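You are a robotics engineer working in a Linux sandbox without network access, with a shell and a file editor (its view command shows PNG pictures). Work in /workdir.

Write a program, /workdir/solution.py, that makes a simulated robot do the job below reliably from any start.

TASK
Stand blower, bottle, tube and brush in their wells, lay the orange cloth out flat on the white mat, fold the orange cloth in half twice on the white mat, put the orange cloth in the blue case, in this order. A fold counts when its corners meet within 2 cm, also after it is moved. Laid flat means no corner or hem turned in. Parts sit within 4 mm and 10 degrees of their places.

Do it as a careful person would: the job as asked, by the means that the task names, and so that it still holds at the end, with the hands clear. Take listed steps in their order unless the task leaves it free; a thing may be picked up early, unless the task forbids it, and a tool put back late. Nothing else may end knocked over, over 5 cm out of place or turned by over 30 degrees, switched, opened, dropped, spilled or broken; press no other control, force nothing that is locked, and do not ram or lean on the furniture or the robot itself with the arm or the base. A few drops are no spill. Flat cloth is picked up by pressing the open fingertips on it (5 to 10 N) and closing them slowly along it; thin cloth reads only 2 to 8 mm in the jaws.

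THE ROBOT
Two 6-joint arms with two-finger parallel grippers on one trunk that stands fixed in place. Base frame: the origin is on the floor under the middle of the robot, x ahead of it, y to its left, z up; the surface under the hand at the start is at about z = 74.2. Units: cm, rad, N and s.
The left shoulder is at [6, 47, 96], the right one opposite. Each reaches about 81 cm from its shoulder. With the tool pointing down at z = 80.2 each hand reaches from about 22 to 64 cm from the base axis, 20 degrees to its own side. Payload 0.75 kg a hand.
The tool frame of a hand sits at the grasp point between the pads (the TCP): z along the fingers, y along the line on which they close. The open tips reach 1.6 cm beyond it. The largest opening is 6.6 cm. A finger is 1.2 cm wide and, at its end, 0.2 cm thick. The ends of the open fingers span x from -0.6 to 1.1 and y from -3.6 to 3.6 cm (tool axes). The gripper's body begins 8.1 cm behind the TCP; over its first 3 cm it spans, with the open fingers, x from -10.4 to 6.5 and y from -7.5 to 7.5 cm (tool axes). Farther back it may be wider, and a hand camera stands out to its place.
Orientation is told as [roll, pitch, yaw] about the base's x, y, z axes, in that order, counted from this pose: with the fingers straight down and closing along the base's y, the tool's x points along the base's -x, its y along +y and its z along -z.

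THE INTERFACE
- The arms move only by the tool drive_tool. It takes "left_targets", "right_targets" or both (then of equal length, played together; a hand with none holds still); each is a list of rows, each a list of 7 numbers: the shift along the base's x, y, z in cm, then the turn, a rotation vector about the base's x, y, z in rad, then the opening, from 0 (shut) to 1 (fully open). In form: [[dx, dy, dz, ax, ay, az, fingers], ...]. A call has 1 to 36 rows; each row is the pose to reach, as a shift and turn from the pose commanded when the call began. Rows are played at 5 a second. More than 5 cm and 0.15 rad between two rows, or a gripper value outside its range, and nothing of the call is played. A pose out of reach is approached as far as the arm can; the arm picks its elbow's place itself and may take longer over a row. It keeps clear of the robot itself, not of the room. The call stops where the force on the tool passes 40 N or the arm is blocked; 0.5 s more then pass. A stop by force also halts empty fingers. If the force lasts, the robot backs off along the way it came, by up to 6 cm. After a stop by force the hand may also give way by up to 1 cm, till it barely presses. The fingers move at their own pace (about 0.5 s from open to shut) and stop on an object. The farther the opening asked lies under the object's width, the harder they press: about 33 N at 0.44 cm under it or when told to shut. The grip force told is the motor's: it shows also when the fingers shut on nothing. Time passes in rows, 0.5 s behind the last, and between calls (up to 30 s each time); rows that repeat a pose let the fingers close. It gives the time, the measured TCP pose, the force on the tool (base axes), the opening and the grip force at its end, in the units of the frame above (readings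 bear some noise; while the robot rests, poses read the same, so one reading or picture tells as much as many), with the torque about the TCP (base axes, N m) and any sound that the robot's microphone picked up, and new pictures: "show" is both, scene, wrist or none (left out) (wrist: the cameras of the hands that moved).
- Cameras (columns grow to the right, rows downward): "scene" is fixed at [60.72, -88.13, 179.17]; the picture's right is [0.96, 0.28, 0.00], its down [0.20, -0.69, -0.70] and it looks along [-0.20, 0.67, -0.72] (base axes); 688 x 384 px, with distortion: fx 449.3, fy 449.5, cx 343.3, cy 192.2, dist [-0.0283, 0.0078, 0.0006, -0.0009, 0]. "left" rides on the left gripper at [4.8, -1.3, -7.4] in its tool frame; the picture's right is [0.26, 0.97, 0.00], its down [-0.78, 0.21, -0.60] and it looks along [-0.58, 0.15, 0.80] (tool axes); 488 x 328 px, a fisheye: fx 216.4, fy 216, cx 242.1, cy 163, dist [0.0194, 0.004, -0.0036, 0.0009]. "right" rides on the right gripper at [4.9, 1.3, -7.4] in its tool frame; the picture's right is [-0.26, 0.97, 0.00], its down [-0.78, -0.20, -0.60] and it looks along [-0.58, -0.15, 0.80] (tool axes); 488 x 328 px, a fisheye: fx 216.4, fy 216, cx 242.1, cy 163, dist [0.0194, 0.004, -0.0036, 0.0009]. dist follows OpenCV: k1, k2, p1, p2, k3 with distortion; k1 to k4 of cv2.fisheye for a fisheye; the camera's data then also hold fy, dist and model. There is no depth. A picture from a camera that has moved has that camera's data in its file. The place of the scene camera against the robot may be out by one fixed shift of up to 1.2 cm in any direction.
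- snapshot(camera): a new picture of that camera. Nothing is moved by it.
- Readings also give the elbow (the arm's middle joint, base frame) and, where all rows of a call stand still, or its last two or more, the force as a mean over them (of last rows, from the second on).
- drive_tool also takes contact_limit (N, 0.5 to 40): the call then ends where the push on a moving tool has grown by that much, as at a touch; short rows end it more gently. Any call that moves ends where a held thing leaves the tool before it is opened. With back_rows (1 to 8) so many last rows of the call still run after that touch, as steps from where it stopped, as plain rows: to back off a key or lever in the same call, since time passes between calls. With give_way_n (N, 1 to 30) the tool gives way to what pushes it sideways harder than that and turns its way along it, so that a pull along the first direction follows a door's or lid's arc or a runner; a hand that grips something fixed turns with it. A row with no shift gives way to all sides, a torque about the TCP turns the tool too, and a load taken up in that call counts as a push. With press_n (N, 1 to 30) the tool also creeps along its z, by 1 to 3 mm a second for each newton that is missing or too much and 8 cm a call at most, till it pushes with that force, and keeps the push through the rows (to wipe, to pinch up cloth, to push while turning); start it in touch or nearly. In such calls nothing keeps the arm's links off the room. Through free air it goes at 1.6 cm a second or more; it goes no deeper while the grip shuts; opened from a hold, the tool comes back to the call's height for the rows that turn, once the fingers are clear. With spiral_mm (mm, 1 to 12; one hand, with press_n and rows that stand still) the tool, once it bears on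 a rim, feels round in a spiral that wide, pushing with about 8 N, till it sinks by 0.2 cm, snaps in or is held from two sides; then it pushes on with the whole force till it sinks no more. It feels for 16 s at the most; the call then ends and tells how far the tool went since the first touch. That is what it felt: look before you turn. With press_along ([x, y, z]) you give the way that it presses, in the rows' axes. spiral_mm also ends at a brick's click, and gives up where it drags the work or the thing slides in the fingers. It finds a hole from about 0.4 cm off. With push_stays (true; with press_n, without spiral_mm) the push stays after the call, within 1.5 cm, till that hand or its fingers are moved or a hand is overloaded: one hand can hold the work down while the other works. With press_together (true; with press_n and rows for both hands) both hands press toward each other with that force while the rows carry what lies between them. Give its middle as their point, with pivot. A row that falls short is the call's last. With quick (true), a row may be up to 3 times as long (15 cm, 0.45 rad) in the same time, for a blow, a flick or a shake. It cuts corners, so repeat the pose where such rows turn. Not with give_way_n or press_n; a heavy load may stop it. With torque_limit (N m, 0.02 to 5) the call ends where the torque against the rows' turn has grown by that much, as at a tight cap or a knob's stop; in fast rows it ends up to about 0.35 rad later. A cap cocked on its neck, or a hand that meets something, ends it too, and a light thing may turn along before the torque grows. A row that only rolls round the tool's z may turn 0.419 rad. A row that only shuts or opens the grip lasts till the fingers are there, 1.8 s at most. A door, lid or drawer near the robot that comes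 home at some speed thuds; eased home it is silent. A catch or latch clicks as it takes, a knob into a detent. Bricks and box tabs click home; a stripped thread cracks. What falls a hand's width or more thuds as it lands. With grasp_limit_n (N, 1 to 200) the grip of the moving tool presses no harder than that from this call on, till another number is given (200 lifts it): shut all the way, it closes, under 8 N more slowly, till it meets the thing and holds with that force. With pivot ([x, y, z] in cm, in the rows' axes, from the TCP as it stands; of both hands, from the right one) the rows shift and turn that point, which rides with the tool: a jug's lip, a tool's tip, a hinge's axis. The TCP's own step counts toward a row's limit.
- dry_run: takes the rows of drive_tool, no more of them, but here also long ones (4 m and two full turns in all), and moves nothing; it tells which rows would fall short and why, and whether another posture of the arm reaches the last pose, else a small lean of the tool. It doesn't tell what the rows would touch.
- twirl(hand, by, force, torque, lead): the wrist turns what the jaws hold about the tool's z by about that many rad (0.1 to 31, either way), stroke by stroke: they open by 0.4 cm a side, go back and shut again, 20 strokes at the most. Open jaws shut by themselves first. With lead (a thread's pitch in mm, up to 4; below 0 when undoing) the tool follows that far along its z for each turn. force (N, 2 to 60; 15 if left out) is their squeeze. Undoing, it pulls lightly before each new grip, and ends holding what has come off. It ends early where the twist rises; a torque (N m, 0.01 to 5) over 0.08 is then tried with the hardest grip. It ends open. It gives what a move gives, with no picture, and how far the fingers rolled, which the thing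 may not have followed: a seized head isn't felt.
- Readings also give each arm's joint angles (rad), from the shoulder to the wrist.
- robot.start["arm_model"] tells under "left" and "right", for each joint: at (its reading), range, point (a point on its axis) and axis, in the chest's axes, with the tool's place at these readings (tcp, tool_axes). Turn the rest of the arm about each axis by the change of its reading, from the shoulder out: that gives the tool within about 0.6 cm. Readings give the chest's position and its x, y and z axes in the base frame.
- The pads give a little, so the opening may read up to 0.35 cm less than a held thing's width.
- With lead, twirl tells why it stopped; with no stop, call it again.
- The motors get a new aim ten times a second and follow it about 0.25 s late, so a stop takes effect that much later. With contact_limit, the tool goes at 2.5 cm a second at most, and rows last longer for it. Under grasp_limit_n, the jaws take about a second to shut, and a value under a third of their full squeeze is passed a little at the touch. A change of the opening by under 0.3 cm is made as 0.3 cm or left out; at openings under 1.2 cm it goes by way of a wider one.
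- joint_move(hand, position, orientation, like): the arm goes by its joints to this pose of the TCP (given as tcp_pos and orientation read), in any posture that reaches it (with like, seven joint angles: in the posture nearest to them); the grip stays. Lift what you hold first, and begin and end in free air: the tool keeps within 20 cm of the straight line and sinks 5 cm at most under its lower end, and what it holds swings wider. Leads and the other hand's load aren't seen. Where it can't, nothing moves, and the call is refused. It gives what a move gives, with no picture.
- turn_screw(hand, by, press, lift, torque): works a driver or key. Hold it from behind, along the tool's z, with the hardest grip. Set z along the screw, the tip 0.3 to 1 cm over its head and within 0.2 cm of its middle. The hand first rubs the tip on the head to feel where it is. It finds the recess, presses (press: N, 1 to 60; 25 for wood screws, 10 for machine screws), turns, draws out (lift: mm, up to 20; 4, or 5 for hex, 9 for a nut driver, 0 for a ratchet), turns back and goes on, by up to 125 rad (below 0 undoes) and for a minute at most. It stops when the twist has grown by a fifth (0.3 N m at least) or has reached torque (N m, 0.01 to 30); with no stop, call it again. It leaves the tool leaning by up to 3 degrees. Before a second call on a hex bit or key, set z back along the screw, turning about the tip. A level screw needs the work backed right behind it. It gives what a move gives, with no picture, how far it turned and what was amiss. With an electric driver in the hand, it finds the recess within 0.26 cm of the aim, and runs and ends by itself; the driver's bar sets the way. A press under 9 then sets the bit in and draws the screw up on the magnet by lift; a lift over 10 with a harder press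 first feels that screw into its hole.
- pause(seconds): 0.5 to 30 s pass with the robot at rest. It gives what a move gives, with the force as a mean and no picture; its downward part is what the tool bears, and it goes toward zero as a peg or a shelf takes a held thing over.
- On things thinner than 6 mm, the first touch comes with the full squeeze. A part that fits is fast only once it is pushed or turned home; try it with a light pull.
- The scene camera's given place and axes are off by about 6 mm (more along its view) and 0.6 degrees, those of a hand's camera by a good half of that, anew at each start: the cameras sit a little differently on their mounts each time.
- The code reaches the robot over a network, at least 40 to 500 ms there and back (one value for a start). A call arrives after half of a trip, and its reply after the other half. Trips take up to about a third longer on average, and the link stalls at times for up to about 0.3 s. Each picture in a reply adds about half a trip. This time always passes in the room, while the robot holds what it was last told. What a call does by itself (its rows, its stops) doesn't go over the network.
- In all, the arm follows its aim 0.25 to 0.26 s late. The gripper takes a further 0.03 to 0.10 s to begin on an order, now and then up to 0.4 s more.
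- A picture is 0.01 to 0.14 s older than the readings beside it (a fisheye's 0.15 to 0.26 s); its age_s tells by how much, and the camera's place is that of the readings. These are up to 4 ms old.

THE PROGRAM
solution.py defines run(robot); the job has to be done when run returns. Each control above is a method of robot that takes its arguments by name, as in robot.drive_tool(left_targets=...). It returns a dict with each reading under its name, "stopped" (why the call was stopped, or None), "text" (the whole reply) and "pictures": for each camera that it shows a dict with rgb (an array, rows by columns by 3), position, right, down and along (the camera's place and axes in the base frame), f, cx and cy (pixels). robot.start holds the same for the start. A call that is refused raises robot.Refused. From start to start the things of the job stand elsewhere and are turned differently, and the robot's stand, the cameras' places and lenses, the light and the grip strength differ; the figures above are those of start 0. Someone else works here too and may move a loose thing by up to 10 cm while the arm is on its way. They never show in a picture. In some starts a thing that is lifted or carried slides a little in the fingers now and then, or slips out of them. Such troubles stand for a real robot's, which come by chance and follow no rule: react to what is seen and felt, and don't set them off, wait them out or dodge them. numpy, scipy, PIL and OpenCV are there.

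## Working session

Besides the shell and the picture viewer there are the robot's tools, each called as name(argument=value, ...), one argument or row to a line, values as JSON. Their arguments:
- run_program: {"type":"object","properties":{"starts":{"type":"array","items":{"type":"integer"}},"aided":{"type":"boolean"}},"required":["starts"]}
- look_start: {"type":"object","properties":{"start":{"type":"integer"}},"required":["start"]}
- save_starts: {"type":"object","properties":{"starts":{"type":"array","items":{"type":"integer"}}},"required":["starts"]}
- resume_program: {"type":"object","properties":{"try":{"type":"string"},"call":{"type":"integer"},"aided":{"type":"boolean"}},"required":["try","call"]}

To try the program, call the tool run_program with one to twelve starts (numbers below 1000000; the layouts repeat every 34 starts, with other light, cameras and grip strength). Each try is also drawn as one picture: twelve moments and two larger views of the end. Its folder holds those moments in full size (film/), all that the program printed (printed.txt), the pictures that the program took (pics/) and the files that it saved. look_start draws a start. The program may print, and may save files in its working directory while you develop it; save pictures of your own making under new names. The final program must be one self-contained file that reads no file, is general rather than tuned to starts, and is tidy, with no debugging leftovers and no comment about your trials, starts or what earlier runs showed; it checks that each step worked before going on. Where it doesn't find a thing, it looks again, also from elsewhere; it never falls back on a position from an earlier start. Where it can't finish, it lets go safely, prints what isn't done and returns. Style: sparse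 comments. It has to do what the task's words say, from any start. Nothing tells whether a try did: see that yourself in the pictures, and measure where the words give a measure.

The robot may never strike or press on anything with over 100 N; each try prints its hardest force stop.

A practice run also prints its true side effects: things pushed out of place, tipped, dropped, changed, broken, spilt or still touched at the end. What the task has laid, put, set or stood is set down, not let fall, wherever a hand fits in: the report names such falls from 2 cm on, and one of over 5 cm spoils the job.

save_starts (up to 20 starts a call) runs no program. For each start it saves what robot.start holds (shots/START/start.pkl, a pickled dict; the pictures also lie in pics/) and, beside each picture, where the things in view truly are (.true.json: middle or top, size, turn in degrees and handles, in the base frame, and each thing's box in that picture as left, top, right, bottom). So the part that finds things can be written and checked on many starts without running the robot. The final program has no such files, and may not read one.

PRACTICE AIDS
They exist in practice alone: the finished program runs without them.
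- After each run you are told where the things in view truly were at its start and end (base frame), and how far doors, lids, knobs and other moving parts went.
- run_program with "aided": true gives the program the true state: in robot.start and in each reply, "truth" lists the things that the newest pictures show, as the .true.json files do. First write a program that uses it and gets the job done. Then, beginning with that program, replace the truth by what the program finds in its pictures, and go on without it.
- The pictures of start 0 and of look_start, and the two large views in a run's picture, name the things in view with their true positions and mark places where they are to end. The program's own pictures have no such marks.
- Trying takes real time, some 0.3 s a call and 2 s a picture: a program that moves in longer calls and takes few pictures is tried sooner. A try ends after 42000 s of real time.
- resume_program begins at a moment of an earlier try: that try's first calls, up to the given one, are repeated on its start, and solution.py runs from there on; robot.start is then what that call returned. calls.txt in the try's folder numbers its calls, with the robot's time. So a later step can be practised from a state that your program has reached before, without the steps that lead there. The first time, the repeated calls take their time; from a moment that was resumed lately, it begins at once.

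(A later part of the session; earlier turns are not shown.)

```bash
cd /workdir && python3 m2.py 267 | cut -c1-200; python3 steps.py 267 | cut -c1-260; cat t41.py
```

```text
0
128 818>830 len 28.7>29.7 adj +0.3 -0.0 opp -0.5 in [1.9999999999998601, 1.9999999999998606]  134 836>813 len 29.1>29.2 adj -0.2 -1.2 opp -0.3 in [1.9999999999998634, 1.9999999999998639] 
134 845>834 len 29.1>29.3 adj +0.1 -1.5 opp +0.2 in [1.9999999999998623, 1.9999999999998623]  136 844>840 len 28.7>29.3 adj +0.1 -0.9 opp -0.3 in [1.9999999999998606, 1.9999999999998606] 
137 823>833 len 28.2>29.0 adj +0.4 -0.3 opp -0.3 in [1.99999999999986, 1.9999999999998601]  138 851>836 len 29.6>29.8 adj +0.3 -0.9 opp -0.6 in [1.9999999999998634, 1.9999999999998634] 
139 824>833 len 28.1>29.5 adj +0.1 -1.0 opp +0.1 in [1.9999999999998574, 1.9999999999998566]  145 824>818 len 28.2>28.7 adj -0.2 -0.6 opp -0.4 in [1.9999999999998572, 3.4999999999997518] 
145 815>811 len 28.1>28.9 adj +0.1 -0.6 opp -0.7 in [1.9999999999998572, 4.999999999999644]  145 827>826 len 27.8>28.4 adj +0.0 -0.6 opp -0.5 in [1.9999999999998561, 1.9999999999998561] 
145 835>827 len 28.3>28.5 adj -0.0 -0.3 opp -0.3 in [1.9999999999998588, 1.9999999999998577]  145 831>821 len 28.0>28.2 adj +0.1 -1.1 opp -0.2 in [1.9999999999998566, 1.9999999999998557] 
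145 830>834 len 27.7>28.9 adj +0.0 -0.6 opp -0.4 in [1.999999999999856, 3.4999999999997486]  147 821>823 len 28.7>29.4 adj +0.1 +0.2 opp -0.8 in [1.9999999999998597, 1.9999999999998603] 
154 831>826 len 28.2>29.2 adj +0.1 -1.0 opp -0.6 in [1.9999999999998581, 1.9999999999998581]  154 771>769 len 29.4>29.1 adj +0.1 -0.2 opp +0.1 in [1.9999999999998643, 1.999999999999864] 
154 808>790 len 27.9>28.6 adj -0.2 -1.8 opp -0.0 in [1.9999999999998563, 1.9999999999998566]  154 802>804 len 28.0>29.3 adj -0.4 -1.0 opp -0.1 in [1.9999999999998572, 3.4999999999997495] 
1
128 834>833 len 27.8>28.9 adj -1.0 -0.0 opp -0.6 in [1.9999999999998543, 1.9999999999998588]  128 834>827 len 29.3>29.1 adj -0.3 -0.3 opp +0.2 in [1.9999999999998637, 1.9999999999998614] 
132 853>849 len 28.8>29.4 adj -0.7 +0.1 opp -0.3 in [1.9999999999998612, 4.999999999999654]  133 857>855 len 28.6>29.4 adj -0.1 -0.2 opp -0.6 in [1.9999999999998568, 1.9999999999998577] 
133 815>818 len 28.4>29.1 adj -0.2 +0.0 opp -0.5 in [1.9999999999998626, 1.999999999999861]  134 835>827 len 28.6>29.2 adj -0.5 -0.6 opp -0.2 in [1.999999999999863, 4.9999999999996465] 
134 855>845 len 28.9>29.4 adj -0.1 -0.5 opp -0.5 in [1.9999999999998574, 3.4999999999997593]  134 834>835 len 27.9>29.0 adj -0.6 -0.1 opp -0.4 in [1.9999999999998588, 3.4999999999997486] 
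135 837>845 len 28.7>29.2 adj +0.6 -0.4 opp -0.1 in [1.9999999999998619, 1.9999999999998614]  136 814>820 len 28.0>29.0 adj -0.1 +0.1 opp -0.5 in [1.999999999999859, 4.999999999999634] 
137 820>833 len 29.0>29.7 adj -0.3 -0.3 opp +0.7 in [1.9999999999998646, 1.9999999999998623]  138 826>832 len 28.7>28.3 adj +0.0 +0.3 opp +0.0 in [1.9999999999998623, 1.9999999999998619] 
138 809>824 len 28.9>29.4 adj +0.2 +0.1 opp -0.2 in [1.9999999999998659, 1.9999999999998683]  139 809>824 len 29.0>29.3 adj +0.7 +0.6 opp -0.3 in [1.9999999999998568, 1.9999999999998628] 
139 833>832 len 28.3>29.3 adj -0.8 -0.1 opp -0.3 in [1.999999999999854, 4.999999999999653]  139 842>827 len 29.0>29.1 adj -0.3 -0.4 opp -0.5 in [1.9999999999998659, 4.999999999999654] 
139 838>836 len 28.9>29.4 adj -0.4 -0.1 opp -0.1 in [1.9999999999998608, 3.499999999999757]  139 816>830 len 28.3>29.4 adj +0.5 -0.7 opp -0.3 in [1.9999999999998548, 1.9999999999998541] 
145 808>810 len 28.2>29.4 adj -0.2 -0.2 opp -0.8 in [1.9999999999998577, 4.999999999999646]  145 827>774 len 29.1>28.3 adj -0.7 -2.6 opp +0.4 in [1.9999999999998568, 6.999999999999512] 
145 848>801 len 29.5>29.2 adj -1.0 -1.8 opp -0.1 in [1.9999999999998639, 6.999999999999528]  145 784>808 len 28.0>29.4 adj +0.1 +0.1 opp +0.0 in [1.999999999999859, 3.4999999999997455] 
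145 827>831 len 28.2>29.4 adj -0.5 +0.0 opp -0.3 in [1.9999999999998603, 4.999999999999645]  145 837>801 len 28.4>28.8 adj -0.7 -1.7 opp -0.3 in [1.9999999999998612, 6.999999999999511] 
145 834>811 len 28.0>28.7 adj -0.9 -1.4 opp -0.0 in [1.999999999999859, 6.9999999999995035]  147 829>835 len 27.9>29.1 adj -0.1 -0.6 opp -0.7 in [1.9999999999998608, 1.9999999999998566] 
147 837>844 len 28.3>29.2 adj -0.2 +0.0 opp -0.5 in [1.9999999999998646, 1.999999999999866]  147 782>807 len 28.3>28.9 adj +0.3 +0.8 opp -0.0 in [1.9999999999998614, 1.9999999999998608] 
147 823>830 len 28.3>29.1 adj -0.5 +0.1 opp -0.1 in [1.9999999999998532, 1.9999999999998546]  147 780>781 len 27.4>28.6 adj -0.1 -0.5 opp -0.6 in [1.9999999999998581, 1.999999999999854] 
154 818>801 len 28.7>28.9 adj -0.5 -0.4 opp -0.6 in [1.9999999999998639, 4.999999999999649]  154 783>802 len 26.6>28.8 adj -1.0 +0.0 opp +0.2 in [1.9999999999998455, 6.999999999999473] 
154 782>799 len 26.5>27.9 adj -0.4 +0.2 opp -0.1 in [1.9999999999998543, 4.999999999999616]  154 769>808 len 25.9>29.2 adj -1.2 +1.0 opp +0.1 in [1.9999999999998446, 6.999999999999462] 
154 824>806 len 28.6>28.4 adj -0.6 -0.9 opp +0.0 in [1.9999999999998643, 6.999999999999511]  154 806>789 len 28.6>28.7 adj +0.6 -1.3 opp -0.4 in [1.9999999999998628, 6.9999999999995115] 
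154 798>800 len 26.7>28.0 adj -1.5 -0.9 opp +0.9 in [1.999999999999851, 8.999999999999332]  
2
128 827>818 len 28.8>29.1 adj -0.5 +0.0 opp -0.6 in [1.9999999999998617, 1.999999999999862]  133 818>811 len 28.9>29.4 adj -1.0 -0.1 opp -0.0 in [1.999999999999861, 1.999999999999863] 
134 813>835 len 28.4>29.6 adj +1.3 -0.4 opp -0.5 in [1.999999999999857, 1.9999999999998588]  136 820>844 len 28.3>29.6 adj +0.3 +0.2 opp -0.0 in [1.9999999999998566, 1.9999999999998577] 
137 833>823 len 29.3>29.4 adj -0.8 +0.2 opp -0.4 in [1.999999999999863, 1.9999999999998634]  138 842>837 len 28.9>29.0 adj -0.9 +0.3 opp -0.1 in [1.999999999999861, 1.9999999999998614] 
139 832>824 len 28.6>29.1 adj -1.0 -0.5 opp +0.5 in [1.9999999999998626, 3.4999999999997553]  139 836>824 len 29.1>29.6 adj -0.7 -1.0 opp +0.4 in [1.9999999999998659, 4.9999999999996545] 
139 837>825 len 29.2>29.6 adj +0.1 -1.1 opp -0.3 in [1.9999999999998646, 4.999999999999656]  139 846>821 len 29.6>29.5 adj -0.9 -0.9 opp +0.1 in [1.9999999999998685, 4.999999999999663] 
145 774>815 len 26.9>29.6 adj -0.2 -0.3 opp +0.7 in [1.9999999999998508, 1.9999999999998506]  145 801>827 len 27.8>29.9 adj -0.0 -0.2 opp +0.1 in [1.9999999999998561, 1.9999999999998554] 
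145 816>830 len 28.1>29.7 adj +0.2 -0.0 opp -0.7 in [1.9999999999998581, 1.9999999999998574]  145 811>826 len 27.9>29.8 adj +0.1 -0.3 opp -0.4 in [1.9999999999998568, 1.9999999999998586] 
147 815>821 len 27.9>29.2 adj -0.6 -0.5 opp +0.3 in [1.9999999999998568, 3.49999999999975]  154 826>783 len 28.6>28.4 adj -1.6 -0.6 opp -0.4 in [1.9999999999998594, 8.999999999999371] 
154 817>771 len 27.8>27.1 adj -1.7 -1.1 opp +0.3 in [1.9999999999998583, 8.999999999999352]  154 790>763 len 28.4>28.7 adj -1.2 -0.4 opp -0.4 in [1.9999999999998597, 6.999999999999507] 
154 815>739 len 28.3>25.7 adj -1.7 -1.2 opp +0.5 in [1.9999999999998601, 8.999999999999362]  154 804>798 len 27.9>28.7 adj -0.4 -0.4 opp +0.2 in [1.9999999999998561, 8.999999999999355] 
3
128 833>846 len 29.2>29.6 adj +0.3 +0.6 opp -0.5 in [1.9999999999998632, 1.9999999999998634]  128 759>785 len 25.5>27.8 adj +0.1 -0.2 opp -0.8 in [1.999999999999845, 1.9999999999998372] 
128 830>841 len 28.5>29.1 adj +0.2 -0.0 opp -0.0 in [1.9999999999998568, 1.9999999999998586]  132 849>852 len 29.2>29.5 adj +0.0 +0.3 opp -0.1 in [1.9999999999998666, 1.9999999999998594] 
133 855>851 len 28.9>29.2 adj -0.5 +0.1 opp -0.3 in [1.9999999999998617, 1.9999999999998588]  133 765>815 len 26.9>28.8 adj +2.5 -0.5 opp -0.5 in [1.9999999999998475, 1.9999999999998517] 
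133 833>835 len 28.3>29.0 adj -0.5 +0.3 opp -0.6 in [1.999999999999859, 1.9999999999998594]  134 827>836 len 29.0>29.2 adj +0.3 +0.6 opp -0.5 in [1.9999999999998577, 1.9999999999998601] 
134 839>855 len 28.3>29.3 adj +0.5 +0.1 opp -0.7 in [1.99999999999986, 1.9999999999998566]  135 825>837 len 28.7>29.1 adj +0.3 +0.1 opp -0.1 in [1.9999999999998603, 1.9999999999998603] 
136 785>814 len 27.4>29.1 adj +0.7 +0.1 opp -0.6 in [1.9999999999998523, 1.999999999999847]  137 801>820 len 26.7>27.4 adj -0.1 +0.4 opp +0.0 in [1.9999999999998495, 1.9999999999998481] 
138 845>846 len 29.6>29.6 adj -0.1 +0.2 opp +0.1 in [1.9999999999998657, 1.9999999999998639]  138 824>844 len 29.0>29.3 adj +0.6 +0.6 opp -0.1 in [1.9999999999998592, 1.9999999999998586] 
139 789>809 len 28.9>29.3 adj +0.7 +0.3 opp -0.1 in [1.9999999999998583, 1.9999999999998619]  139 827>837 len 28.9>29.3 adj +0.3 +0.5 opp -0.5 in [1.9999999999998632, 1.9999999999998659] 
139 827>838 len 28.8>28.8 adj +0.4 +0.3 opp -0.2 in [1.9999999999998608, 1.9999999999998606]  139 824>837 len 27.8>28.9 adj -0.4 +0.2 opp -0.0 in [1.9999999999998543, 1.9999999999998557] 
139 830>846 len 28.0>28.7 adj +0.2 +0.5 opp -0.3 in [1.9999999999998581, 1.9999999999998583]  145 810>824 len 28.7>29.2 adj +0.3 +0.8 opp -0.8 in [1.9999999999998594, 1.999999999999863] 
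145 823>848 len 28.2>28.9 adj +0.3 +0.6 opp -0.3 in [1.9999999999998592, 1.9999999999998548]  145 808>835 len 28.3>29.3 adj +0.6 +1.0 opp -0.9 in [1.9999999999998572, 1.99999999999986] 
145 801>816 len 29.3>29.5 adj +0.5 +0.3 opp -0.4 in [1.9999999999998639, 1.9999999999998663]  147 835>837 len 29.4>29.8 adj +0.2 +0.3 opp -0.8 in [1.9999999999998648, 1.999999999999863] 
147 807>815 len 29.0>29.2 adj +0.1 +0.2 opp -0.2 in [1.99999999999986, 1.999999999999861]  147 827>836 len 28.6>29.3 adj +0.2 +0.2 opp -0.8 in [1.9999999999998597, 1.9999999999998617] 
154 801>821 len 28.6>29.5 adj +0.4 +0.2 opp -0.6 in [1.9999999999998623, 3.499999999999755]  154 802>815 len 28.5>29.3 adj +0.1 +0.7 opp -0.9 in [1.9999999999998586, 1.9999999999998586] 
154 799>817 len 29.4>29.6 adj +0.8 +0.2 opp -0.0 in [1.9999999999998634, 1.999999999999864]  154 808>808 len 28.6>28.8 adj +0.2 -0.1 opp -0.5 in [1.9999999999998574, 1.9999999999998594] 
154 806>815 len 29.0>29.3 adj +0.4 +0.1 opp -0.1 in [1.9999999999998614, 3.4999999999997597]  154 789>802 len 28.8>29.3 adj +0.5 +0.3 opp -0.6 in [1.9999999999998632, 1.999999999999861] 
267_start128 0:166/.2S 1:465/.56S 2:545/.64S 3:556/.65S 4:516/.61S 5:576/.68S 6:834/.97m 7:833/.96m 8:846/.97 F1 9:417/.51 Cr 10:430/.52 slide 11:428/.51 F2=3.3 12:220/.27 slide 13:218/.26 ST=1.8 14:234/.26S 15:144/.19S 16:325/.39S 17:371/.45S 18:759/.88m 19:7
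267_start132 0:202/.25S 1:383/.47S 2:489/.57S 3:787/.93 square_up 4:853/.98m 5:849/.98m 6:852/.99 F1 7:415/.5 Cr 8:421/.52 slide 9:422/.51 F2=1.1 10:217/.26 slide 11:217/.26 ST=0.6 [DONE 860.7 [517]]
267_start133 0:165/.19S 1:338/.41S 2:329/.4S 3:525/.63S 4:447/.55S 5:749/.88S 6:808/.94 square_up 7:857/.99m 8:855/.0m 9:851/.99 F1 10:409/.5 Cr 11:420/.5 slide 12:424/.49 F2=2.1 13:221/.27S 14:183/.23S 15:334/.42S!not come 16:333/.42S 17:480/.58S 18:720/.85S 
267_start134 0:178/.2S!reach 1:391/.48S 2:478/.57S 3:645/.76S 4:649/.78S 5:763/.89S 6:781/.92 square_up 7:835/.98m 8:827/.96m 9:836/.98m 10:813/.96m 11:835/.97 turn_round 12:802/.93 square_up 13:839/.98m 14:855/.99m 15:845/.98m 16:834/.97m 17:835/.97 F1 18:414
267_start135 0:168/.2S 1:356/.44S 2:497/.58S 3:815/.96 square_up 4:772/.9S 5:825/.97m 6:837/.98m 7:845/.98 F1 8:412/.52 Cr 9:428/.52 slide 10:425/.5 F2=2.0 11:217/.27 slide 12:216/.27 ST=1.7 [DONE 1069.2 [547]]
267_start136 0:188/.22S 1:400/.48S 2:456/.54S 3:785/.92m 4:814/.95m 5:820/.96m 6:844/.98m 7:840/.97 F1 8:419/.51 Cr 9:423/.51 slide 10:429/.51 F2=0.9 11:217/.27 slide 12:218/.27 ST=0.9 [DONE 1180.4 [545]]
267_start137 0:218/.26S 1:290/.36S 2:682/.8S 3:749/.87S 4:757/.89S 5:801/.94m 6:820/.96m 7:833/.97m 8:823/.96m 9:833/.97 F1 10:416/.5 Cr 11:425/.51 slide 12:425/.51 F2=2.8 13:218/.26 slide 14:217/.26 ST=1.4 [DONE 1014.6 [587]]
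267_start138 [STOP 108 stopped in row 6 (left hand): t]!LOST the!where it 0:200/.24S 1:322/.4S 2:826/.96m 3:832/.97 square_up 4:845/.98m 5:846/.99 turn_round 6:809/.95m 7:824/.96m 8:844/.98 square_up 9:851/.0m 10:836/.96 square_up 11:842/.98m 12:837/.97 F1 13:
267_start139 0:206/.24S 1:340/.41S 2:474/.56S!reach 3:271/.34S!not come 4:280/.35S 5:584/.68S 6:789/.92m 7:809/.93m 8:824/.96m 9:833/.97m 10:832/.97m 11:824/.96 F1 12:417/.51 Cr 13:421/.5S 14:453/.55S 15:842/.98m 16:827/.97m 17:837/.96 turn_round 18:827/.95m 1
267_start145 0:174/.21S 1:301/.38S 2:325/.4S 3:304/.38S 4:314/.38S!reach 5:188/.25S 6:292/.37S 7:384/.47S 8:468/.56S 9:598/.71S 10:808/.95m 11:810/.94m 12:824/.97m 13:818/.94 square_up 14:827/.97m 15:774/.91m 16:815/.95m 17:811/.94 turn_over 18:640/.76S!reach 
267_start147 0:186/.22S 1:466/.56S 2:435/.52S 3:623/.73S 4:643/.76S 5:628/.74S 6:775/.91S 7:829/.97m 8:835/.98m 9:837/.98m 10:844/.99 turn_round 11:782/.91m 12:807/.94m 13:815/.95m 14:821/.96m [STOP 610 stopped in row 15 (right hand):] 15:823/.96m 16:830/.96 F
267_start154 0:179/.21S [STOP 275 stopped in row 14 (left hand): ]!slipped 1:171/.21S 2:282/.35S 3:535/.63S 4:691/.81S 5:818/.95m 6:801/.94m 7:821/.96 square_up 8:831/.98m 9:826/.98m 10:783/.91m 11:802/.94m 12:815/.95 turn_round 13:782/.9m 14:799/.93m 15:817/.
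from lib import *
import sys
from multiprocessing import Pool
def one(f):
    n=load(f); o=Outline(n['views'],n['centre']); rows=[]; C=o.corners()
    for K,c in enumerate(C):
        t=n['own'][norm(n['own']-c).argmin()]; v=n['low'][1 if K<2 else 0]
        g=Grid(c,3.5,.07); m=is_orange(g.draw(v,v.colours(),MAT_Z+.1)); lab=ndimage.label(m)[0]; m=lab==np.argmax(np.bincount(lab[m]))
        s=np.sign((c-o.centre)[:2]); xy=(g.xy[m]-c[:2])*s
        vx=min(o.vertices,key=lambda x:norm(x.point-c))
        rows.append((int(f[14:17]),K,t[2]-MAT_Z,-o.depth(c)[0],vx.blunt,vx.angle,xy[xy[:,1]>-.6,0].max(initial=-1),(xy@(1,1)).max(),(xy@(1,.5)).max()))
    return rows
if __name__=='__main__':
    X=np.array(sum(Pool(2).map(one,sorted(glob.glob('runs/267*/rise*.pkl'))+sorted(glob.glob('runs/266*/rise*.pkl'))[2:]),[]))
    np.set_printoptions(suppress=True,precision=2,linewidth=200,threshold=10000)
    for K in range(4):
        Y=X[X[:,1]==K]; Y=Y[np.argsort(Y[:,2])]
        print(K,np.corrcoef(Y[:,2:].T)[0])
        for j in (2,3,4,6,8): print(' '.join('%3d'%round(x*10 if j==2 else x*100) for x in Y[:,j]))
```

```bash
cd /workdir && python3 z2.py 267 | cut -c1-220 | head -120; grep -n "def " dev.py
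```

```text
128 L-1:3,12,11,1 m1:3,13,9,1 m3:3,13,9,1 L+1:7,11,10,7 m3:13,10,10,5 sq:14,10,12,5 m1:14,12,11,5 m2:14,12,11,6 m0:13,8,11,6 m3:11,9,11,6
132 L+1:2,1,10,9 sq:2,5,10,12 m1:2,3,12,12 m3:2,4,12,5
133 L+1:1,1,5,1 L+1:1,1,1,1 sq:1,5,1,1 m1:1,5,1,1 m3:1,5,1,1 L-1:1,21,2,1 L-1:1,7,20,1 m3:1,7,20,6 m1:1,7,20,7 m2:1,7,17,4 sq:1,8,19,4 m3:3,7,20,1
134 L-1:1,13,6,1 L+1:2,13,2,9 sq:4,13,2,10 m1:3,12,2,10 m3:1,12,2,7 m0:1,11,2,7 m2:1,12,1,12 L-1:1,1,12,1 sq:1,1,13,1 m3:1,1,13,1 m1:1,1,17,1 m0:3,1,17,1 m1:3,1,14,1
135 L+1:12,2,3,-1 sq:12,1,3,4 L+1:12,5,3,1 m3:14,2,3,1 m1:14,2,4,1
136 L+1:8,1,7,1 m3:7,1,7,1 m1:8,1,10,1 m2:7,1,11,1 m0:6,1,11,1
137 L-1:1,4,25,3 L-1:1,5,26,1 L-1:1,13,26,3 m3:1,13,26,2 m1:1,11,19,2 m2:1,11,18,2 m0:1,9,20,2
138 L+1:7,1,1,1 m1:7,1,1,1 sq:6,1,1,1 m3:5,1,1,1 L-1:1,8,1,1 m1:1,7,1,1 m3:1,7,1,1 sq:1,6,1,1 m0:1,8,1,1 sq:1,6,1,1 m2:1,7,1,1
139 L+1:9,1,3,1 m3:1,1,3,1 m1:1,1,2,1 m0:1,1,2,1 m1:1,1,4,1 m2:1,1,5,1 L-1:2,14,6,1 m1:2,9,10,1 m3:2,8,10,1 L-1:1,7,1,1 m3:2,7,1,1 m1:1,6,1,1 m2:2,6,1,1 m3:3,6,1,1 m2:3,6,1,1 L+1:2,5,1,1 m1:2,5,1,1 m3:2,5,1,1 m2:2,4,1,1 
145 L-1:3,1,9,1 m1:9,2,10,1 m3:4,2,10,1 m0:3,1,10,1 sq:3,1,8,1 m1:3,3,7,1 m2:3,2,7,1 m0:3,1,7,1 L-1:10,10,6,1 L-1:1,10,9,4 sq:1,10,10,4 m3:1,10,10,4 m1:1,10,10,4 m2:1,10,10,3 m0:1,10,10,3 L-1:8,10,5,1 sq:11,10,4,1 m1:10,
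147 L-1:4,14,17,1 L-1:4,16,24,1 m1:3,12,16,1 m3:4,13,16,1 m1:3,12,16,1 L+1:1,5,14,9 m1:1,5,11,9 m3:2,5,12,10 m2:2,5,9,9 m0:1,4,10,10 m1:1,6,10,10 L-1:24,1,10,4 m1:24,1,12,4 sq:23,1,12,4 m3:12,1,12,3
154 L-1:3,1,1,1 m1:4,1,1,1 m3:5,1,1,1 sq:5,1,1,1 m0:4,1,1,1 m2:3,1,1,1 m1:4,1,1,1 m3:3,1,1,1 L+1:1,3,1,1 m1:1,3,1,1 m3:1,3,1,1 m2:1,3,1,1 m0:1,3,1,1 m1:1,3,1,1 m3:1,3,1,1 m0:1,3,1,1 m2:1,3,1,1 L-1:1,1,1,5 m1:1,1,1,5 m3:1
L+1 15 before [0.47 0.42 0.51 0.57] after [0.47 0.43 0.47 0.34] >=.9 [0.2  0.2  0.2  0.27]
L-1 21 before [0.42 0.59 0.74 0.36] after [0.35 0.86 1.09 0.2 ] >=.9 [0.1  0.52 0.57 0.  ]
m0 18 before [0.35 0.58 0.7  0.26] after [0.34 0.51 0.71 0.27] >=.9 [0.06 0.28 0.44 0.06]
m1 37 before [0.39 0.57 0.76 0.3 ] after [0.41 0.55 0.74 0.3 ] >=.9 [0.14 0.3  0.49 0.14]
m2 20 before [0.26 0.56 0.65 0.32] after [0.26 0.57 0.61 0.34] >=.9 [0.05 0.25 0.4  0.1 ]
m3 32 before [0.43 0.59 0.73 0.3 ] after [0.37 0.58 0.74 0.25] >=.9 [0.12 0.28 0.47 0.03]
sq 18 before [0.49 0.5  0.58 0.29] after [0.52 0.53 0.63 0.42] >=.9 [0.22 0.28 0.39 0.22]
5:def state_of(c):
10:    def find_class(self,m,n):
12:def plain(o):
17:def unplain(o):
25:def dump(o,name): pickle.dump(plain(o),open(name+'.pkl','wb'))
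26:def load(name): return unplain(pickle.load(open(name if name.endswith('.pkl') else name+'.pkl','rb')))
27:def checkpoint(c,name):
29:def restore(cls,robot,name):
41:def truth(c,name):
43:def sheet(ims,name,cols=3,scale=1):
52:def log(*a):
54:def ct(c):
58:    def __init__(s,robot,name):
61:    def snap(s,*a,tag=''):
72:    def own(s): return np.array(truth(s.c,'cloth')['own_corners'])
73:def pinch(c,goals,width=4.0,force=4,z=MAT_Z,hover=6,rows=6):
74:    def at(a,h):
87:def held(c,x,z,half,turn,y=0):
90:def run2(c,*ws,**k): return c.trace({a:[w[a] for w in ws] for a in c.arms},**k)
91:def forces(c): return c.reading['left_contact_force'],c.reading['right_contact_force']
92:def lay(e,near=-15.5):
106:def reach_pinch(c,a,p,yaw):
110:def pinch2(c,goals,force=4,z=MAT_Z,rows=7,keep=1.0):
112:    def at(a,h):
114:    def pose(a,h):
131:def overview(e,tag=''):
134:def slope(a): return np.degrees(a.pose[1][2,1])
135:def press(c,arms,rows,force):
137:def pinch3(c,a,p,cl,w,force=4,bias=0,fix=True,rows=7):
138:    def pose(h):
152:def unpinch(c,a,w,force=3):
155:def tr(c,item,foot):
160:def record(cls,robot,body):
162:    def look(self,arm):
166:    def call(self,tool,**k):
174:    def follow(self,paths,*a,**k):
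189:def overlay(v,it,f,axis=UP,h=None,size=380):
198:def note(c,o):
204:def draw_note(n,k=0,size=420,half=27,o=None,label=''):
216:def snap(c,tag,*arms):
224:def HOOK(*a): pass
225:def zoom(c,tag,p,half=60):
229:def lay_exp(robot,variants,far=1,name='029_start3'):
231:    def body(c):
246:def pairs(c):
249:def seen(c,h=37):
251:def trial(c,arm,point,closing,w,press,rows=6,drift=np.zeros(3),squeeze=200,lift=3,tag='',lean=np.zeros(3),undo=True):
264:def close(c,arm,p,tag,swings=(0,),h=13):
271:def stroke(c,lines,press=2,closing=None,w=0.0,rate=.6):
282:def corners_log(c,tag):
284:def cc(c):
286:def eye(c,arm,p,yaw,dist=9,h=3.5,lean=.75):
289:def edge_trial(c,arm,edge,inward,f,slope,press=5,gap=1.0,lift=7,flip=False,lean=np.zeros(3),squeeze=200):
297:def prows(c,arm,poses,grips,press=None):
304:def finger_pose(point,R,sign,w):
307:def grip_trial(c,arm,kind,edge,inward,flip,idx,f=4,slope=.05,press=5,lift=7,push=3):
331:    def moved_in(s,v): return False
332:def left_end(c): o=cc(c); return at_height([o[[1,2],0].max()+2,o[[1,2],1].max()],MAT_Z),np.array([0,-1,0.]),True,[1,2]
333:def right_hem(c): o=cc(c); return at_height([o[[0,3],0].min(),o[[0,3],1].max()+2],MAT_Z),np.array([1,0,0.]),False,[0,3]
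334:def rel(c,tag):
338:def big(c,tag,arm):
340:def snap(c,tag,*arms):
345:def two(c,o,hem=2.0,fold=1.2,lean=.45,flip=0,end=1.0,press=9,back=.5,shift=0,low=2.0):
353:    def go(*w,b=0,**k): c.draw({a:[(P[a]+y*v+z*UP,g.closing) for y,z in w] for a,g in G.items()},step=1.5,leans={R:lean*u+b*v},**k)
361:def one(c,o,hem=3.0,shift=0,press=9,top=16,end=-13.5,start=4):
366:    def go(*w,lean=0,**k): c.draw({R:[(m+y*v+z*UP,g.closing) for y,z in w]},step=1.5,leans={R:lean*v},**k)
372:def tiny(c,tag,arm,n=8):
374:def stages(c,arm,point,closing,w=6.5,press=9,rows=2,drift=0,marks=(5.5,4.5,3.5,2.5,1.3,0),slope=0,tag=''):
386:def popq():
390:def gather(c,arm,g,press,stop,rise,rows=5):
402:def topview(c,arm,p,tag,n=8):
405:def wide(c,tag,arm,n=6):
407:def snap(c,tag,*arms):
413:def side(c,arm,p,tag,yaw=-np.pi/2,n=6,dist=6,h=4):
418:def hands(c,tag,n=6):
422:def top(c,tag,h=37,half=20):
424:def glide(c,routes,grips=None,step=1.5,rest=1,**k):
433:def relu(c,tag,u):
437:def tell(c,tag):
441:def corner_note(c,view,grid,p):
447:def held_truly(c):
450:def near(c,tag,a):
454:def staged(c,G,press,sq,marks=(.65,.35,0),rows=3,arms=None):
465:def trail(a,F,g,w,way,pitch=0):
470:def corners_of(o):
476:def held_log(c):
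479:def peek(c,arm,p,yaw,h=9,back=1.5,tag=''):
489:def rise_note(c,o,views,rises):
493:def close_note(c,o,folds):
```

```bash
cd /workdir && time python3 t41.py; sed -n 486,500p dev.py; sed -n 334,337p dev.py; sed -n 437,453p dev.py; sed -n 160,204p dev.py
```

```text
0 [1.   0.49 0.18 0.29 0.26 0.08 0.11]
  1   1   1   1   1   1   1   1   1   1   2   2   2   3   3   3   3   3   4   5   6   8  11  12  14
 48  46  51  33  40  56  23  30  11  26  33  46  20  22  35  53  43  57  25  17  40  42  41  68  75
 39  19  66  19  11  22  44  30  33  61  40  40  38  22  16  44  46  29  39  47  25  27  44  34  55
  0 -100  -7 -100 -100 -42 -14 -100  -7 -21 -70 -100 -100 -21  28 -100 -100 -100 -100  42 -100  28 -49 -100  63
-25 -388 -14 -396 -297 -46 -39 -403  -3 -39 -84 -311 -266 -39  11 -164 -497 -406 -469  35 -270  21 -73 -424  52
1 [ 1.    0.1   0.33 -0.23  0.49  0.41  0.55]
  1   1   1   1   1   1   2   3   4   5   5   6   7   7   8   9   9  10  10  12  12  13  17  17  18
 48  36  70  48  47  43  49  30  60  36  24  39  22  47  41  11  20  82  56  50  48  44  49  64  45
 28  24  48  43  38  14  44  30  49  15  28  20  18  36  19  20  32  33  42  43  39  48  42  55  38
 35  28  21  42  35  14   0  49 -14  42  35  56  56  28  56  56  77 -28  42  98  91  56  77  42  63
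 14  18  18  18  14 -10  -4  25 -28  25  25  28  49  11  35  49  67  32 108  74  63  32  53  18  46
2 [ 1.    0.59  0.45  0.25  0.06 -0.07  0.46]
  1   1   1   1   1   1   1   2   4   4   5   8   9  10  10  10  11  11  12  12  14  16  17  20  20
 43  48  48  16  28  46  33  20  23  44  12  46  55  32  33  93  32  47  80  24  46  45  61 119  78
 25  32  28  25  41  51  44  29  35  25  35  33  27  57  51  62  31  56  75  54  69  14  73  36  59
  7   7  21  28  35  42  21  35  63  35  49  56  -7  63  91 -35  84  70  -7  84  84 119  63 -84  28
 -3 -21   0  18  21  28  -3  25  45  11  46  32  25  49  63 -28  60  42 -17  67  56 101  63  -7  66
3 [1.   0.44 0.17 0.42 0.51 0.24 0.55]
  1   1   1   1   1   1   1   1   1   1   1   1   1   1   1   1   1   2   3   3   5   6  10  12  13
 18  25  31  14  31  51  43  34  14  60  19  19  35  60  13  47  18  26  31  19  11  39  31  47  87
 35  42  19  47  41  24  34  25  29  30  22  46  37  44  18  20  32  16  14  43  12  34  32  36  46
 -7   0   0  14   0 -21  21 -21   0 -42 -14  -7   7   0  -7 -63   0 -100 -28   7  21  21  21  63  21
-14 -11 -11   7 -21 -35  -3 -39 -21 -56 -18  -4   0 -14 -14 -77  -4 -56 -39   0  14   0  11  42   7
    cv2.putText(im,f'{tag} {yaw:.1f}',(5,20),0,.6,(0,0,255),2); BIG.append(im); sheet(BIG,"big.png",3,1); log('peek tip z',arm.tip[2]); return v
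BIG=[]

def rise_note(c,o,views,rises):
    z=[(t:=cc(c))[norm(t-q).argmin(),2]-MAT_Z for q in o.quad()] if truth(c,'cloth') else []
    log('RISE',np.array(rises),'true',np.array(z),'dent',o.dents()[0]); dump(dict(views=o.views,centre=o.centre,low=list(views.values()),own=cc(c) if z else None,mat=c.mat),'rise%03d'%c.ncalls[0])

def close_note(c,o,folds):
    if folds!=2 or not 170<o.area<270: return
    inside=c.in_case(o); q=o.quad(); arm=c.right if inside else c.left
    p=at_height(cc(c).mean(0),MAT_Z) if truth(c,'cloth') else q[2]; views=[]
    for swing in (0.5,-0.5):
        pose=c.viewpoint(arm,p,16 if inside else 13,swing,0.15,0.2)
        if pose is None: continue
        c.take_turn(arm); c.go(arm,arm.raised(pose,3),pose,grip=1.0,step=3,rest=2); views.append(c.look(arm))
def rel(c,tag):
    if not truth(c,'cloth'): return log(tag,[(a.opening,c.reading[a.name+'_grasp_force']) for a in c.arms if a.opening<1.5])
    o=cc(c); m=o.mean(0); p=pairs(c)
    log(tag,'mid',m[:2],' '.join(f'{i}:({a:.1f} {b:.1f} {z:.1f})' for i,(a,b,z) in enumerate(np.c_[(o-m)[:,:2],o[:,2]-MAT_Z])),'pairs',p,[(a.opening,c.reading[a.name+'_grasp_force']) for a in c.arms if a.opening<1.5],'top',truth(c,'cloth')['top_z'])
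def tell(c,tag):
    if not truth(c,'cloth'): return log(f'  {tag:8}',[a.opening for a in c.arms])
    o=c.mat.centre
    log(f'  {tag:8}',' '.join('%d:(%.1f %.1f %.1f)'%(i,*p) for i,p in enumerate(cc(c)-o)),'max',round(float(pairs(c).max()),1),[a.opening for a in c.arms],'R (%.1f %.1f %.1f)'%tuple(c.right.tip-o),'L (%.1f %.1f %.1f)'%tuple(c.left.tip-o),'top',truth(c,'cloth')['top_z'],(b:=truth(c,'blower')) and b['centre'][:2])
def corner_note(c,view,grid,p):
    im=cv2.resize(np.nan_to_num(grid.draw(view,view.colours(),MAT_Z+.15)).clip(0,255).astype(np.uint8)[::-1,::-1],(210,210)); px=lambda q: tuple(int(x) for x in (210-grid.cell(q)*210/grid.shape[0])[::-1])
    cv2.circle(im,px(p),3,(0,0,255),-1); log('  corner',c.mat.local(p))
    for q in cc(c) if truth(c,'cloth') else []:
        if q[2]<MAT_Z+1: cv2.circle(im,px(q),4,(0,255,255),1)
    SNAPS.append(im)
def held_truly(c):
    if not truth(c,'cloth'): return ''
    o=cc(c); o=o[np.argsort(norm(o-c.right.tip))[:2]]; return ((o-c.right.tip)@c.right.pose[1]).ravel()
def near(c,tag,a):
    v=c.look(a); x=145 if a.side>0 else 120
    im=cv2.resize(v.rgb[20:198,x:x+221][::-1,::-1],(260,210),interpolation=cv2.INTER_CUBIC); im=(255*(im/255.)**.7).astype(np.uint8); im=cv2.addWeighted(im,1.8,cv2.GaussianBlur(im,(0,0),6),-.8,0)
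    cv2.putText(im,f'{a.name[0]} {tag} {v.opening}',(3,204),0,.45,(0,0,255),1); SNAPS.append(im); sheet(SNAPS,'sheet.png',6,1)
def record(cls,robot,body):
    c=cls(robot) if isinstance(cls,type) else cls; c0=Rig.look; shots=[]
    def look(self,arm):
        v=c0(self,arm); v.truth=self.reading.get('truth'); v.t=self.reading['t']; shots.append(v); return v
    Rig.look=look
    call0=Rig.call; n=[0]
    def call(self,tool,**k):
        r=call0(self,tool,**k); n[0]+=1
        m=truth(self,'mat')
        if m and self.mat is not None and hasattr(self,'calibrated') and not hasattr(self,'off'): self.off=self.mat.centre-m['top']
        if r.get('stopped') and 'contact_limit' not in k: log('STOP',n[0],r['stopped'])
        return r
    Rig.call=call; Rig.ncalls=n
    f0=Rig.follow
    def follow(self,paths,*a,**k):
        if len(getattr(self,'packed',[]))==4:
            B=self.obstacles(); who=[f.name for f in traceback.extract_stack()[-5:-1]]
            if self.right in paths:
                g=min((norm((p+HAND_BALLS[:,:3]@R.T)[:,None]-B[:,:3])-HAND_BALLS[:,3:]-B[:,3]).min() for p,R in paths[self.right])
                if g<2: log('NEAR items',float(g),*who)
            N=len(next(iter(paths.values()))); P={a:paths.get(a,[a.pose]*N) for a in self.arms}
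            g=min(arms_gap({a:P[a][i] for a in P}) for i in range(N))
            if g<.5: log('NEAR arms',float(g),*who)
        return f0(self,paths,*a,**k)
    Rig.follow=follow
    try: body(c)
    except Exception as ex:
        log('FAILED',c.reading['t'],traceback.format_exc()[-600:]); print('FAILED',repr(ex))
    dump(shots,'shots')
def overlay(v,it,f,axis=UP,h=None,size=380):
    R=axes_about(axis); P,O,C=it.outline((v.p-f)@R); P=f+P@R.T; ok,px,n=v.edges(P,O@R.T,C,3); uv=v.project(P)
    m=(uv.max(0)+uv.min(0))/2; h=h or max(25,np.ptp(uv,axis=0).max()*.6); S=size/2/h
    im=cv2.warpAffine(v.rgb,np.array([[S,0,-S*(m[0]-h)],[0,S,-S*(m[1]-h)]],float),(size,size),flags=cv2.INTER_CUBIC)
    for u,o,p in zip(uv,ok,px):
        cv2.circle(im,tuple(map(int,(u-m+h)*S)),1,(0,0,255) if o else (255,0,0),-1)
        if o: cv2.circle(im,tuple(map(int,(p-m+h)*S)),1,(255,255,0),-1)
    return im
NOTES=[]
def note(c,o):
    t=truth(c,'cloth'); own=np.array(t['own_corners'])+getattr(c,'off',0) if t else None
    NOTES.append(dict(views=o.views,centre=o.centre,own=own,t=c.reading['t'],open=t and t['lies_open'],top=t and t['top_z'],mat=c.mat))
    dump(NOTES[-1],'note%02d'%(len(NOTES)-1))
    log('SEEN',len(NOTES)-1,c.reading['t'],'area',round(o.area),o.whole,t and (t['lies_open'],t['top_z']),
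        ' '.join(f"{i}:{v.score:.2f}"+('*%d'%norm(own-v.point).argmin() if t and norm(own-v.point).min()<1.2 else '') for i,v in enumerate(o.vertices)))
def draw_note(n,k=0,size=420,half=27,o=None,label=''):
real	0m2.695s
user	0m4.417s
sys	0m0.477s
```

```bash
cd /workdir && python3 f2log.py 267 | cut -c1-240; cat f2log.py; cat hlog.py
```

```text
128 486 flat z[1.3 0.3 0.9 0.1] half n[0.2 0.7 0.7] f[0.1 0.6 0.4] held 0.85 0.24 Q [0.1 0.5 0.3][0.1 1.3 2. ][-1.3 0.8 2.9] max 3.3
128 793 flat z[0.9 1.1 1.1 0.6] half n[1.2 0.2 1. ] f[-0.5 0.5 0.6] held 0.86 0.28 Q [-0.3 0.4 0.5][-1. 0.2 0.6][-0.7 -0.5 1.7] max 1.9
132 419 flat z[0.4 0.2 1.2 0.5] half n[-0.3 0.5 0.3] f[-0.4 0.6 0.8] held 0.59 0.25 Q [-0.4 0.5 0. ][0.4 0.4 0.1][-0.4 0. 0.7] max 1.1
133 495 flat z[0.1 0.5 0.1 0.1] half n[-0.3 -0.2 0. ] f[-0.4 0.3 0.1] held 1.06 0.22 Q [-0.5 0.3 0.1][0.7 -0.1 1.2][1.5 0.3 0.8] max 2.1
133 779 flat z[0.7 0.3 2. 0.1] half n[0.5 0.1 0.8] f[1.9 1.7 0.7] held 0.5 0.26 Q [1.6 1.7 0.1][2.8 1.2 0. ][1.6 1.1 1.4] max 3.0
134 604 flat z[0.1 0.3 1.4 0.1] half n[0.3 0.4 0.5] f[0.2 0.4 0.1] held 0.51 0.26 Q [0.1 0.3 0.1][0.1 0.6 0.2][-0.1 0. 0.5] max 0.7
135 449 flat z[0.2 1.4 0.4 0.1] half n[1.3 0.2 1.4] f[0.2 0.3 0.2] held 1.54 0.28 Q [0.3 0.2 0.2][-1.1 0.3 0.2][-0.9 -0.1 1.8] max 2.0
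136 445 flat z[0.1 0.6 1.1 0.1] half n[0.6 -0.2 0.2] f[0.2 0.1 0.7] held 0.77 0.24 Q [0.2 -0.2 0.2][0.1 -0.8 0.3][-0.2 -0.4 0.6] max 0.9
137 489 flat z[0.9 0.1 2. 0.2] half n[0.9 0.5 0. ] f[1.8 1.6 0.3] held 0.92 0.24 Q [1.3 1.8 0.2][0.6 2.7 0.4][1.3 1.7 1.4] max 2.8
138 532 flat z[0.7 0.1 0.1 0.1] half n[1.1 -0.2 0.4] f[-0.2 0.2 0.2] held 0.75 0.26 Q [-0.2 0.1 0.1][0. -0.2 1.8][-0.6 0.5 1.5] max 1.8
139 866 flat z[0.5 0.2 0.1 1.3] half n[-0.3 0.5 0.2] f[-1. -0.5 0.7] held 0.67 0.25 Q [-0.9 -0.5 0.8][0.6 -0.2 1.4][-0.3 -0.9 2.2] max 2.4
147 689 flat z[0.6 0.1 1. 1. ] half n[1.1 0.5 0.2] f[0.6 -3.6 0.9] held 1.49 0.25 Q [1. -3.2 0.7][-1.1 0.5 0.1][-1.1 0. 0.8] max 4.3
147 1184 flat z[0.1 1.2 1.2 0.3] half n[1.7 0.8 1.1] f[2.1 2.1 0.3] held 1.55 0.25 Q [1.9 2. 0.5][0.4 2.8 0. ][1.1 2.2 1.4] max 2.8
154 880 flat z[0.3 0.4 0.1 0.1] half n[-0.3 0.9 0.3] f[-0.7 0.9 0.1] held 1.36 0.23 Q [-1.4 1. 0.2][0.1 -0.1 0.1][-1.4 0.1 1. ] max 1.9
import sys,glob,re,numpy as np
for d in sorted(sum([glob.glob(f'runs/{a}*') for a in sys.argv[1:]],[])):
    L=[l for l in open(d+'/log.txt').read().split('\n') if not l.startswith(('RISE','NEAR'))]
    for i,l in enumerate(L):
        if l.startswith('STEP second_fold'):
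            P=lambda s:np.array([[float(x) for x in m.split()] for m in re.findall(r'\d:\(([^)]*)\)',s)])
            j=max(k for k in range(i) if L[k].startswith('STEP first_fold')) if any(x.startswith('STEP first_fold') for x in L[:i]) else i
            h=P(L[i-1]); f=P(L[j-1]); o=np.lexsort((h[:,2],h[:,0]>0)) # near low, near top, far low, far top
            out=f"{d[-3:]} {re.search(r'CALL .(\d+)',L[i-2])[1]} flat z{f[o,2]} half n{(h[o[1]]-h[o[0]]).round(1)} f{(h[o[3]]-h[o[2]]).round(1)}"
            for m in L[i+1:]:
                if m.startswith('STEP'): break
                if m.startswith('  HELD'): out+=' held '+' '.join(m.split()[-2:])
                if m.startswith('  FOLDED'): q=P(m); q=q[o[[3,1,0]]]-q[o[2]]; out+=' Q '+''.join(str(x.round(1)) for x in q)+' '+re.search(r'max \S+',m)[0]
                if m.startswith('LOST'): out+=' LOST'
            print(re.sub(r'\[ +','[',re.sub(r' +',' ',out)))
import sys,glob,re,numpy as np
np.set_printoptions(suppress=True,precision=1)
P=lambda s:np.array([[float(x) for x in m.split()] for m in re.findall(r'\d:\(([^)]*)\)',s)])
for d in sorted(sum([glob.glob(f'runs/{a}*') for a in sys.argv[1:]],[])):
    L=[l for l in open(d+'/log.txt').read().split('\n') if not l.startswith(('RISE','NEAR'))]; last=''; out=''; order=None
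    for i,l in enumerate(L):
        if l.startswith('STEP'):
            if last in('first_fold','crease','turn','slide') and 'true mid' in L[i-1]:
                h=P(L[i-1]); D=np.linalg.norm(h[:,None]-h,axis=2)
                if D.max()>20:
                    if last=='first_fold' or order is None:
                        if out: print(out)
                        out=d[-3:]; k=1 if np.ptp(h[:,1])>20 else 0; order=np.lexsort((h[:,2],h[:,k]>0))
                    o=order; u=h[o[2]]+h[o[3]]-h[o[0]]-h[o[1]]; u[2]=0; u/=np.linalg.norm(u); R=np.array([u,np.cross([0,0,1],u),[0,0,1]])
                    out+=' | '+last[:2]+' %.1f %.1f %.1f'%tuple(R@(h[o[1]]-h[o[0]]))+' ; %.1f %.1f %.1f'%tuple(R@(h[o[3]]-h[o[2]]))
                    if last=='first_fold' or 'second' in l: out+=' len %.1f %.1f'%(D[o[0],o[2]],D[o[1],o[3]])
            last=l.split()[1]
    if out: print(out)
```

```bash
cd /workdir && cp -r src src_bak21 && cat q.py; sed -n 29,42p dev.py; sed -n 57,62p dev.py; sed -n 386,389p dev.py; cat > q2.py <<'EOF'
def iron1(c,arm,p,out,inside,width,slope,press):
    gs=[Grip(p-inside*out,bearing(s*out),0.01,out,slope=s*slope) for s in (1,-1)]
    grips={arm:min([g for g in gs if c.can_take(arm,g)],key=lambda g:abs(c.twist(arm,g.point,g.closing)))}
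    c.wary=False; c.hover(grips); c.touch_down(grips,press,0.4); tell(c,'T on'); near(c,'on',arm)
    c.bear_down({a:[(s*width/2*g.drift,s*width/FULL_OPEN) for s in (.2,.4,.6,.8,1,1,1)] for a,g in grips.items()},press,grasp_limit_n=200); tell(c,'T open'); near(c,'open',arm)
    c.lift_off(grips); tell(c,'T off'); near(c,'off',arm)
def crimp1(c,arm,p,way,inward,along,inset,width,press,stop):
    gs=[Grip(p+along*way+inset*inward,bearing(s*way),width,(width-stop)/2*way) for s in (1,-1)]
    g=min([g for g in gs if c.can_take(arm,g)],key=lambda g:abs(c.twist(arm,g.point,g.closing))); grips={arm:g}
    c.wary=False; c.hover(grips); c.touch_down(grips,press,0.4); tell(c,'T on'); near(c,'on',arm)
    sh=np.r_[np.linspace(0,1,7)[1:],1,1]
    c.bear_down({arm:[(s*g.drift,(width+s*(stop-width))/FULL_OPEN) for s in sh]},press,grasp_limit_n=15); tell(c,'T shut'); near(c,'shut',arm)
    c.bear_down({arm:[(-s*g.drift,(stop-s*(stop-width))/FULL_OPEN) for s in sh]},press,grasp_limit_n=200); tell(c,'T open'); near(c,'open',arm)
    c.lift_off(grips); tell(c,'T off'); near(c,'off',arm)
def run(robot):
    V.update(popq()); log('SEEN 0 VARIANT',V); e=Exp(robot,'/workdir/runs/%s/packed'%V['state'])
    def body(c):
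        c.cloth_at=np.array([46,2,MAT_Z])
        for kind,*a in V['do']:
            o=c.see_cloth(27); q=o.corners(); tell(c,'T start'); log('T',kind,a,o.sides(),o.dents()[0])
            if kind=='iron': iron1(c,c.left,q[2],unit(q[2]-o.centre),*a)
            else:
                w=unit(q[1]-q[2]),unit(q[3]-q[2]); crimp1(c,c.left,q[2],w[a[0]],w[1-a[0]],*a[1:])
        o=c.see_cloth(27); tell(c,'T end'); log('T',o.sides(),o.dents()[0])
    record(e.c,robot,body)
EOF
./build.sh q2.py; echo '[{"state":"246_start123","do":[["iron",2.5,2.0,0.03,5],["crimp",0,2.1,1.0,3.6,4,0],["crimp",1,2.1,1.0,3.6,4,0]]}]' > queue.json; ls runs | tail -20
```

```text
def run(robot):
    V.update(popq()); log('SEEN 0 VARIANT',V); e=Exp(robot,'/workdir/runs/%s/packed'%V['state'])
    def body(c):
        c.cloth_at=c.mat.point(0,0); o=c.see_cloth(27); q=Folded(o); tell(c,'T start'); L,R=c.arms; c.wary=False
        for k in V['do']:
            c.wary=False
            if k[0]=='peek': peek(c,L,q.far_left,*k[1:])
            if k[0]=='dab':
                g={L:Grip(q.far_left-k[1]*q.way-k[2]*q.across,np.pi/4,0.)}; c.hover(g); c.touch_down(g,k[3]); tell(c,'T on'); c.call('pause',seconds=k[4]); c.lift_off(g)
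            if k[0]=='pinch':
                _,a,b,yaw,w,drift,sq=k; d=heading(yaw); g={L:Grip(q.far_left-a*q.way-b*q.across-w/2*d,yaw,w,-drift*w/2*d)}
                c.hover(g); c.pinch(g,squeeze=sq,thickness=0); tell(c,'T on'); near(c,'on',L); c.unpinch(g)
            if k[0]=='iron':
                _,a,b,yaw,w,drift,press=k; d=heading(yaw); g=Grip(q.far_left-a*q.way-b*q.across+drift*w/2*d,yaw,w,-drift*w/2*d)
                assert c.can_take(L,g); c.iron(L,[g],press)
            tell(c,'T '+k[0]); near(c,k[0],L)
    record(e.c,robot,body)
def restore(cls,robot,name):
    d,a,rd=load(name)
    c=object.__new__(cls); c.__dict__.update(d); c.robot=robot
    c.reading={**rd,**(robot.start if robot else {})}
    c.arms=[]
    for x in a:
        arm=object.__new__(Arm); arm.__dict__.update(x); arm.rig=c; arm.sightings=[]; arm.finger_edges=None; c.arms.append(arm)
    c.arms=tuple(c.arms); c.left,c.right=c.arms
    c.packed=[i for i in c.items if i.name in d.get('npacked',[p.name for p in d.get('packed',[])])]; c.holder=c.outline=None; c.pinches=np.zeros(4); c.cloth_state='x'
    if len(c.packed)==4: c.heap=c.heap[:0]
    if c.case and len(c.case.place)==3: c.case=Case(*c.case.place)
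    return c
def truth(c,name):
    return next((t for t in c.reading.get('truth',[]) if name in t['name']),None)
class Exp:
    def __init__(s,robot,name):
        s.c=c=restore(Job if 'Job' in globals() else Folder,robot,name); c.__dict__.setdefault('misses',0); c.stale=c.repeats=0; c.held_line=np.zeros(3); c.strokes=np.zeros(5); c.wary=True; c.laid=None; s.ims=[]; s.t=time.time()
        for a in c.arms: a.grip=1.0 if a.opening>6.3 else 0.0 if a.opening<1 else a.opening/6.6
    def snap(s,*a,tag=''):
        c=s.c
def popq():
    with open('/workdir/queue.json','r+') as f:
        fcntl.flock(f,fcntl.LOCK_EX); q=json.load(f); v=q.pop(0); f.seek(0); f.truncate(); json.dump(q,f)
    return v
261_start123
262_start123
263_start123
264_start123
265_start123
266_start123
267_start128
267_start132
267_start133
267_start134
267_start135
267_start136
267_start137
267_start138
267_start139
267_start145
267_start147
267_start154
268_start123
269_start123
```

resume_program(
  try="255_start123",
  call=493,
  aided=true,
)

```text
start 123: the program ran to its end; ended at 937 s after 47 calls; force stops 0; side effects: none; picture: runs/270_start123/film.png
truly, at the start (base frame, cm): black air blower middle [61.5, 33.7, 79.4], turned 133.0 degrees; white spray bottle middle [49.8, 50.3, 79.1], turned 11.0 degrees; yellow swab tube middle [67.4, 51.4, 78.2], turned -104.0 degrees; red keyboard brush middle [46.3, 30.7, 78.6], turned -72.0 degrees; orange cloth middle [31.7, 43.4, 76.2], its own corners [[27.8, 40.1, 74.1], [35.9, 35.2, 74.1], [26.0, 38.7, 76.8], [36.1, 55.6, 74.1]], 20% lying open; white mat top [43.5, 6.0, 74.2], turned -90.0 degrees; blue case top [37.0, -27.5, 74.4], turned -90.0 degrees; blue case middle [40.2, -27.5, 75.5], turned -90.0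 degrees
truly, at the end (base frame, cm): black air blower middle [51.7, -19.4, 79.8], turned 48.0 degrees; white spray bottle middle [51.5, -25.8, 79.5], turned -66.0 degrees; yellow swab tube middle [51.5, -31.2, 78.6], turned -160.0 degrees; red keyboard brush middle [51.5, -36.2, 79.0], turned -92.0 degrees; orange cloth middle [44.7, 5.0, 74.7], its own corners [[51.4, 12.2, 74.5], [51.3, 12.1, 74.3], [51.8, 11.7, 74.3], [50.6, 10.4, 76.1]], 27% lying open; white mat top [43.5, 6.0, 74.2], turned -90.0 degrees; blue case top [37.0, -27.5, 74.4], turned -90.0 degrees; blue case middle [40.2, -27.5, 75.5], turned -90.0 degrees
```

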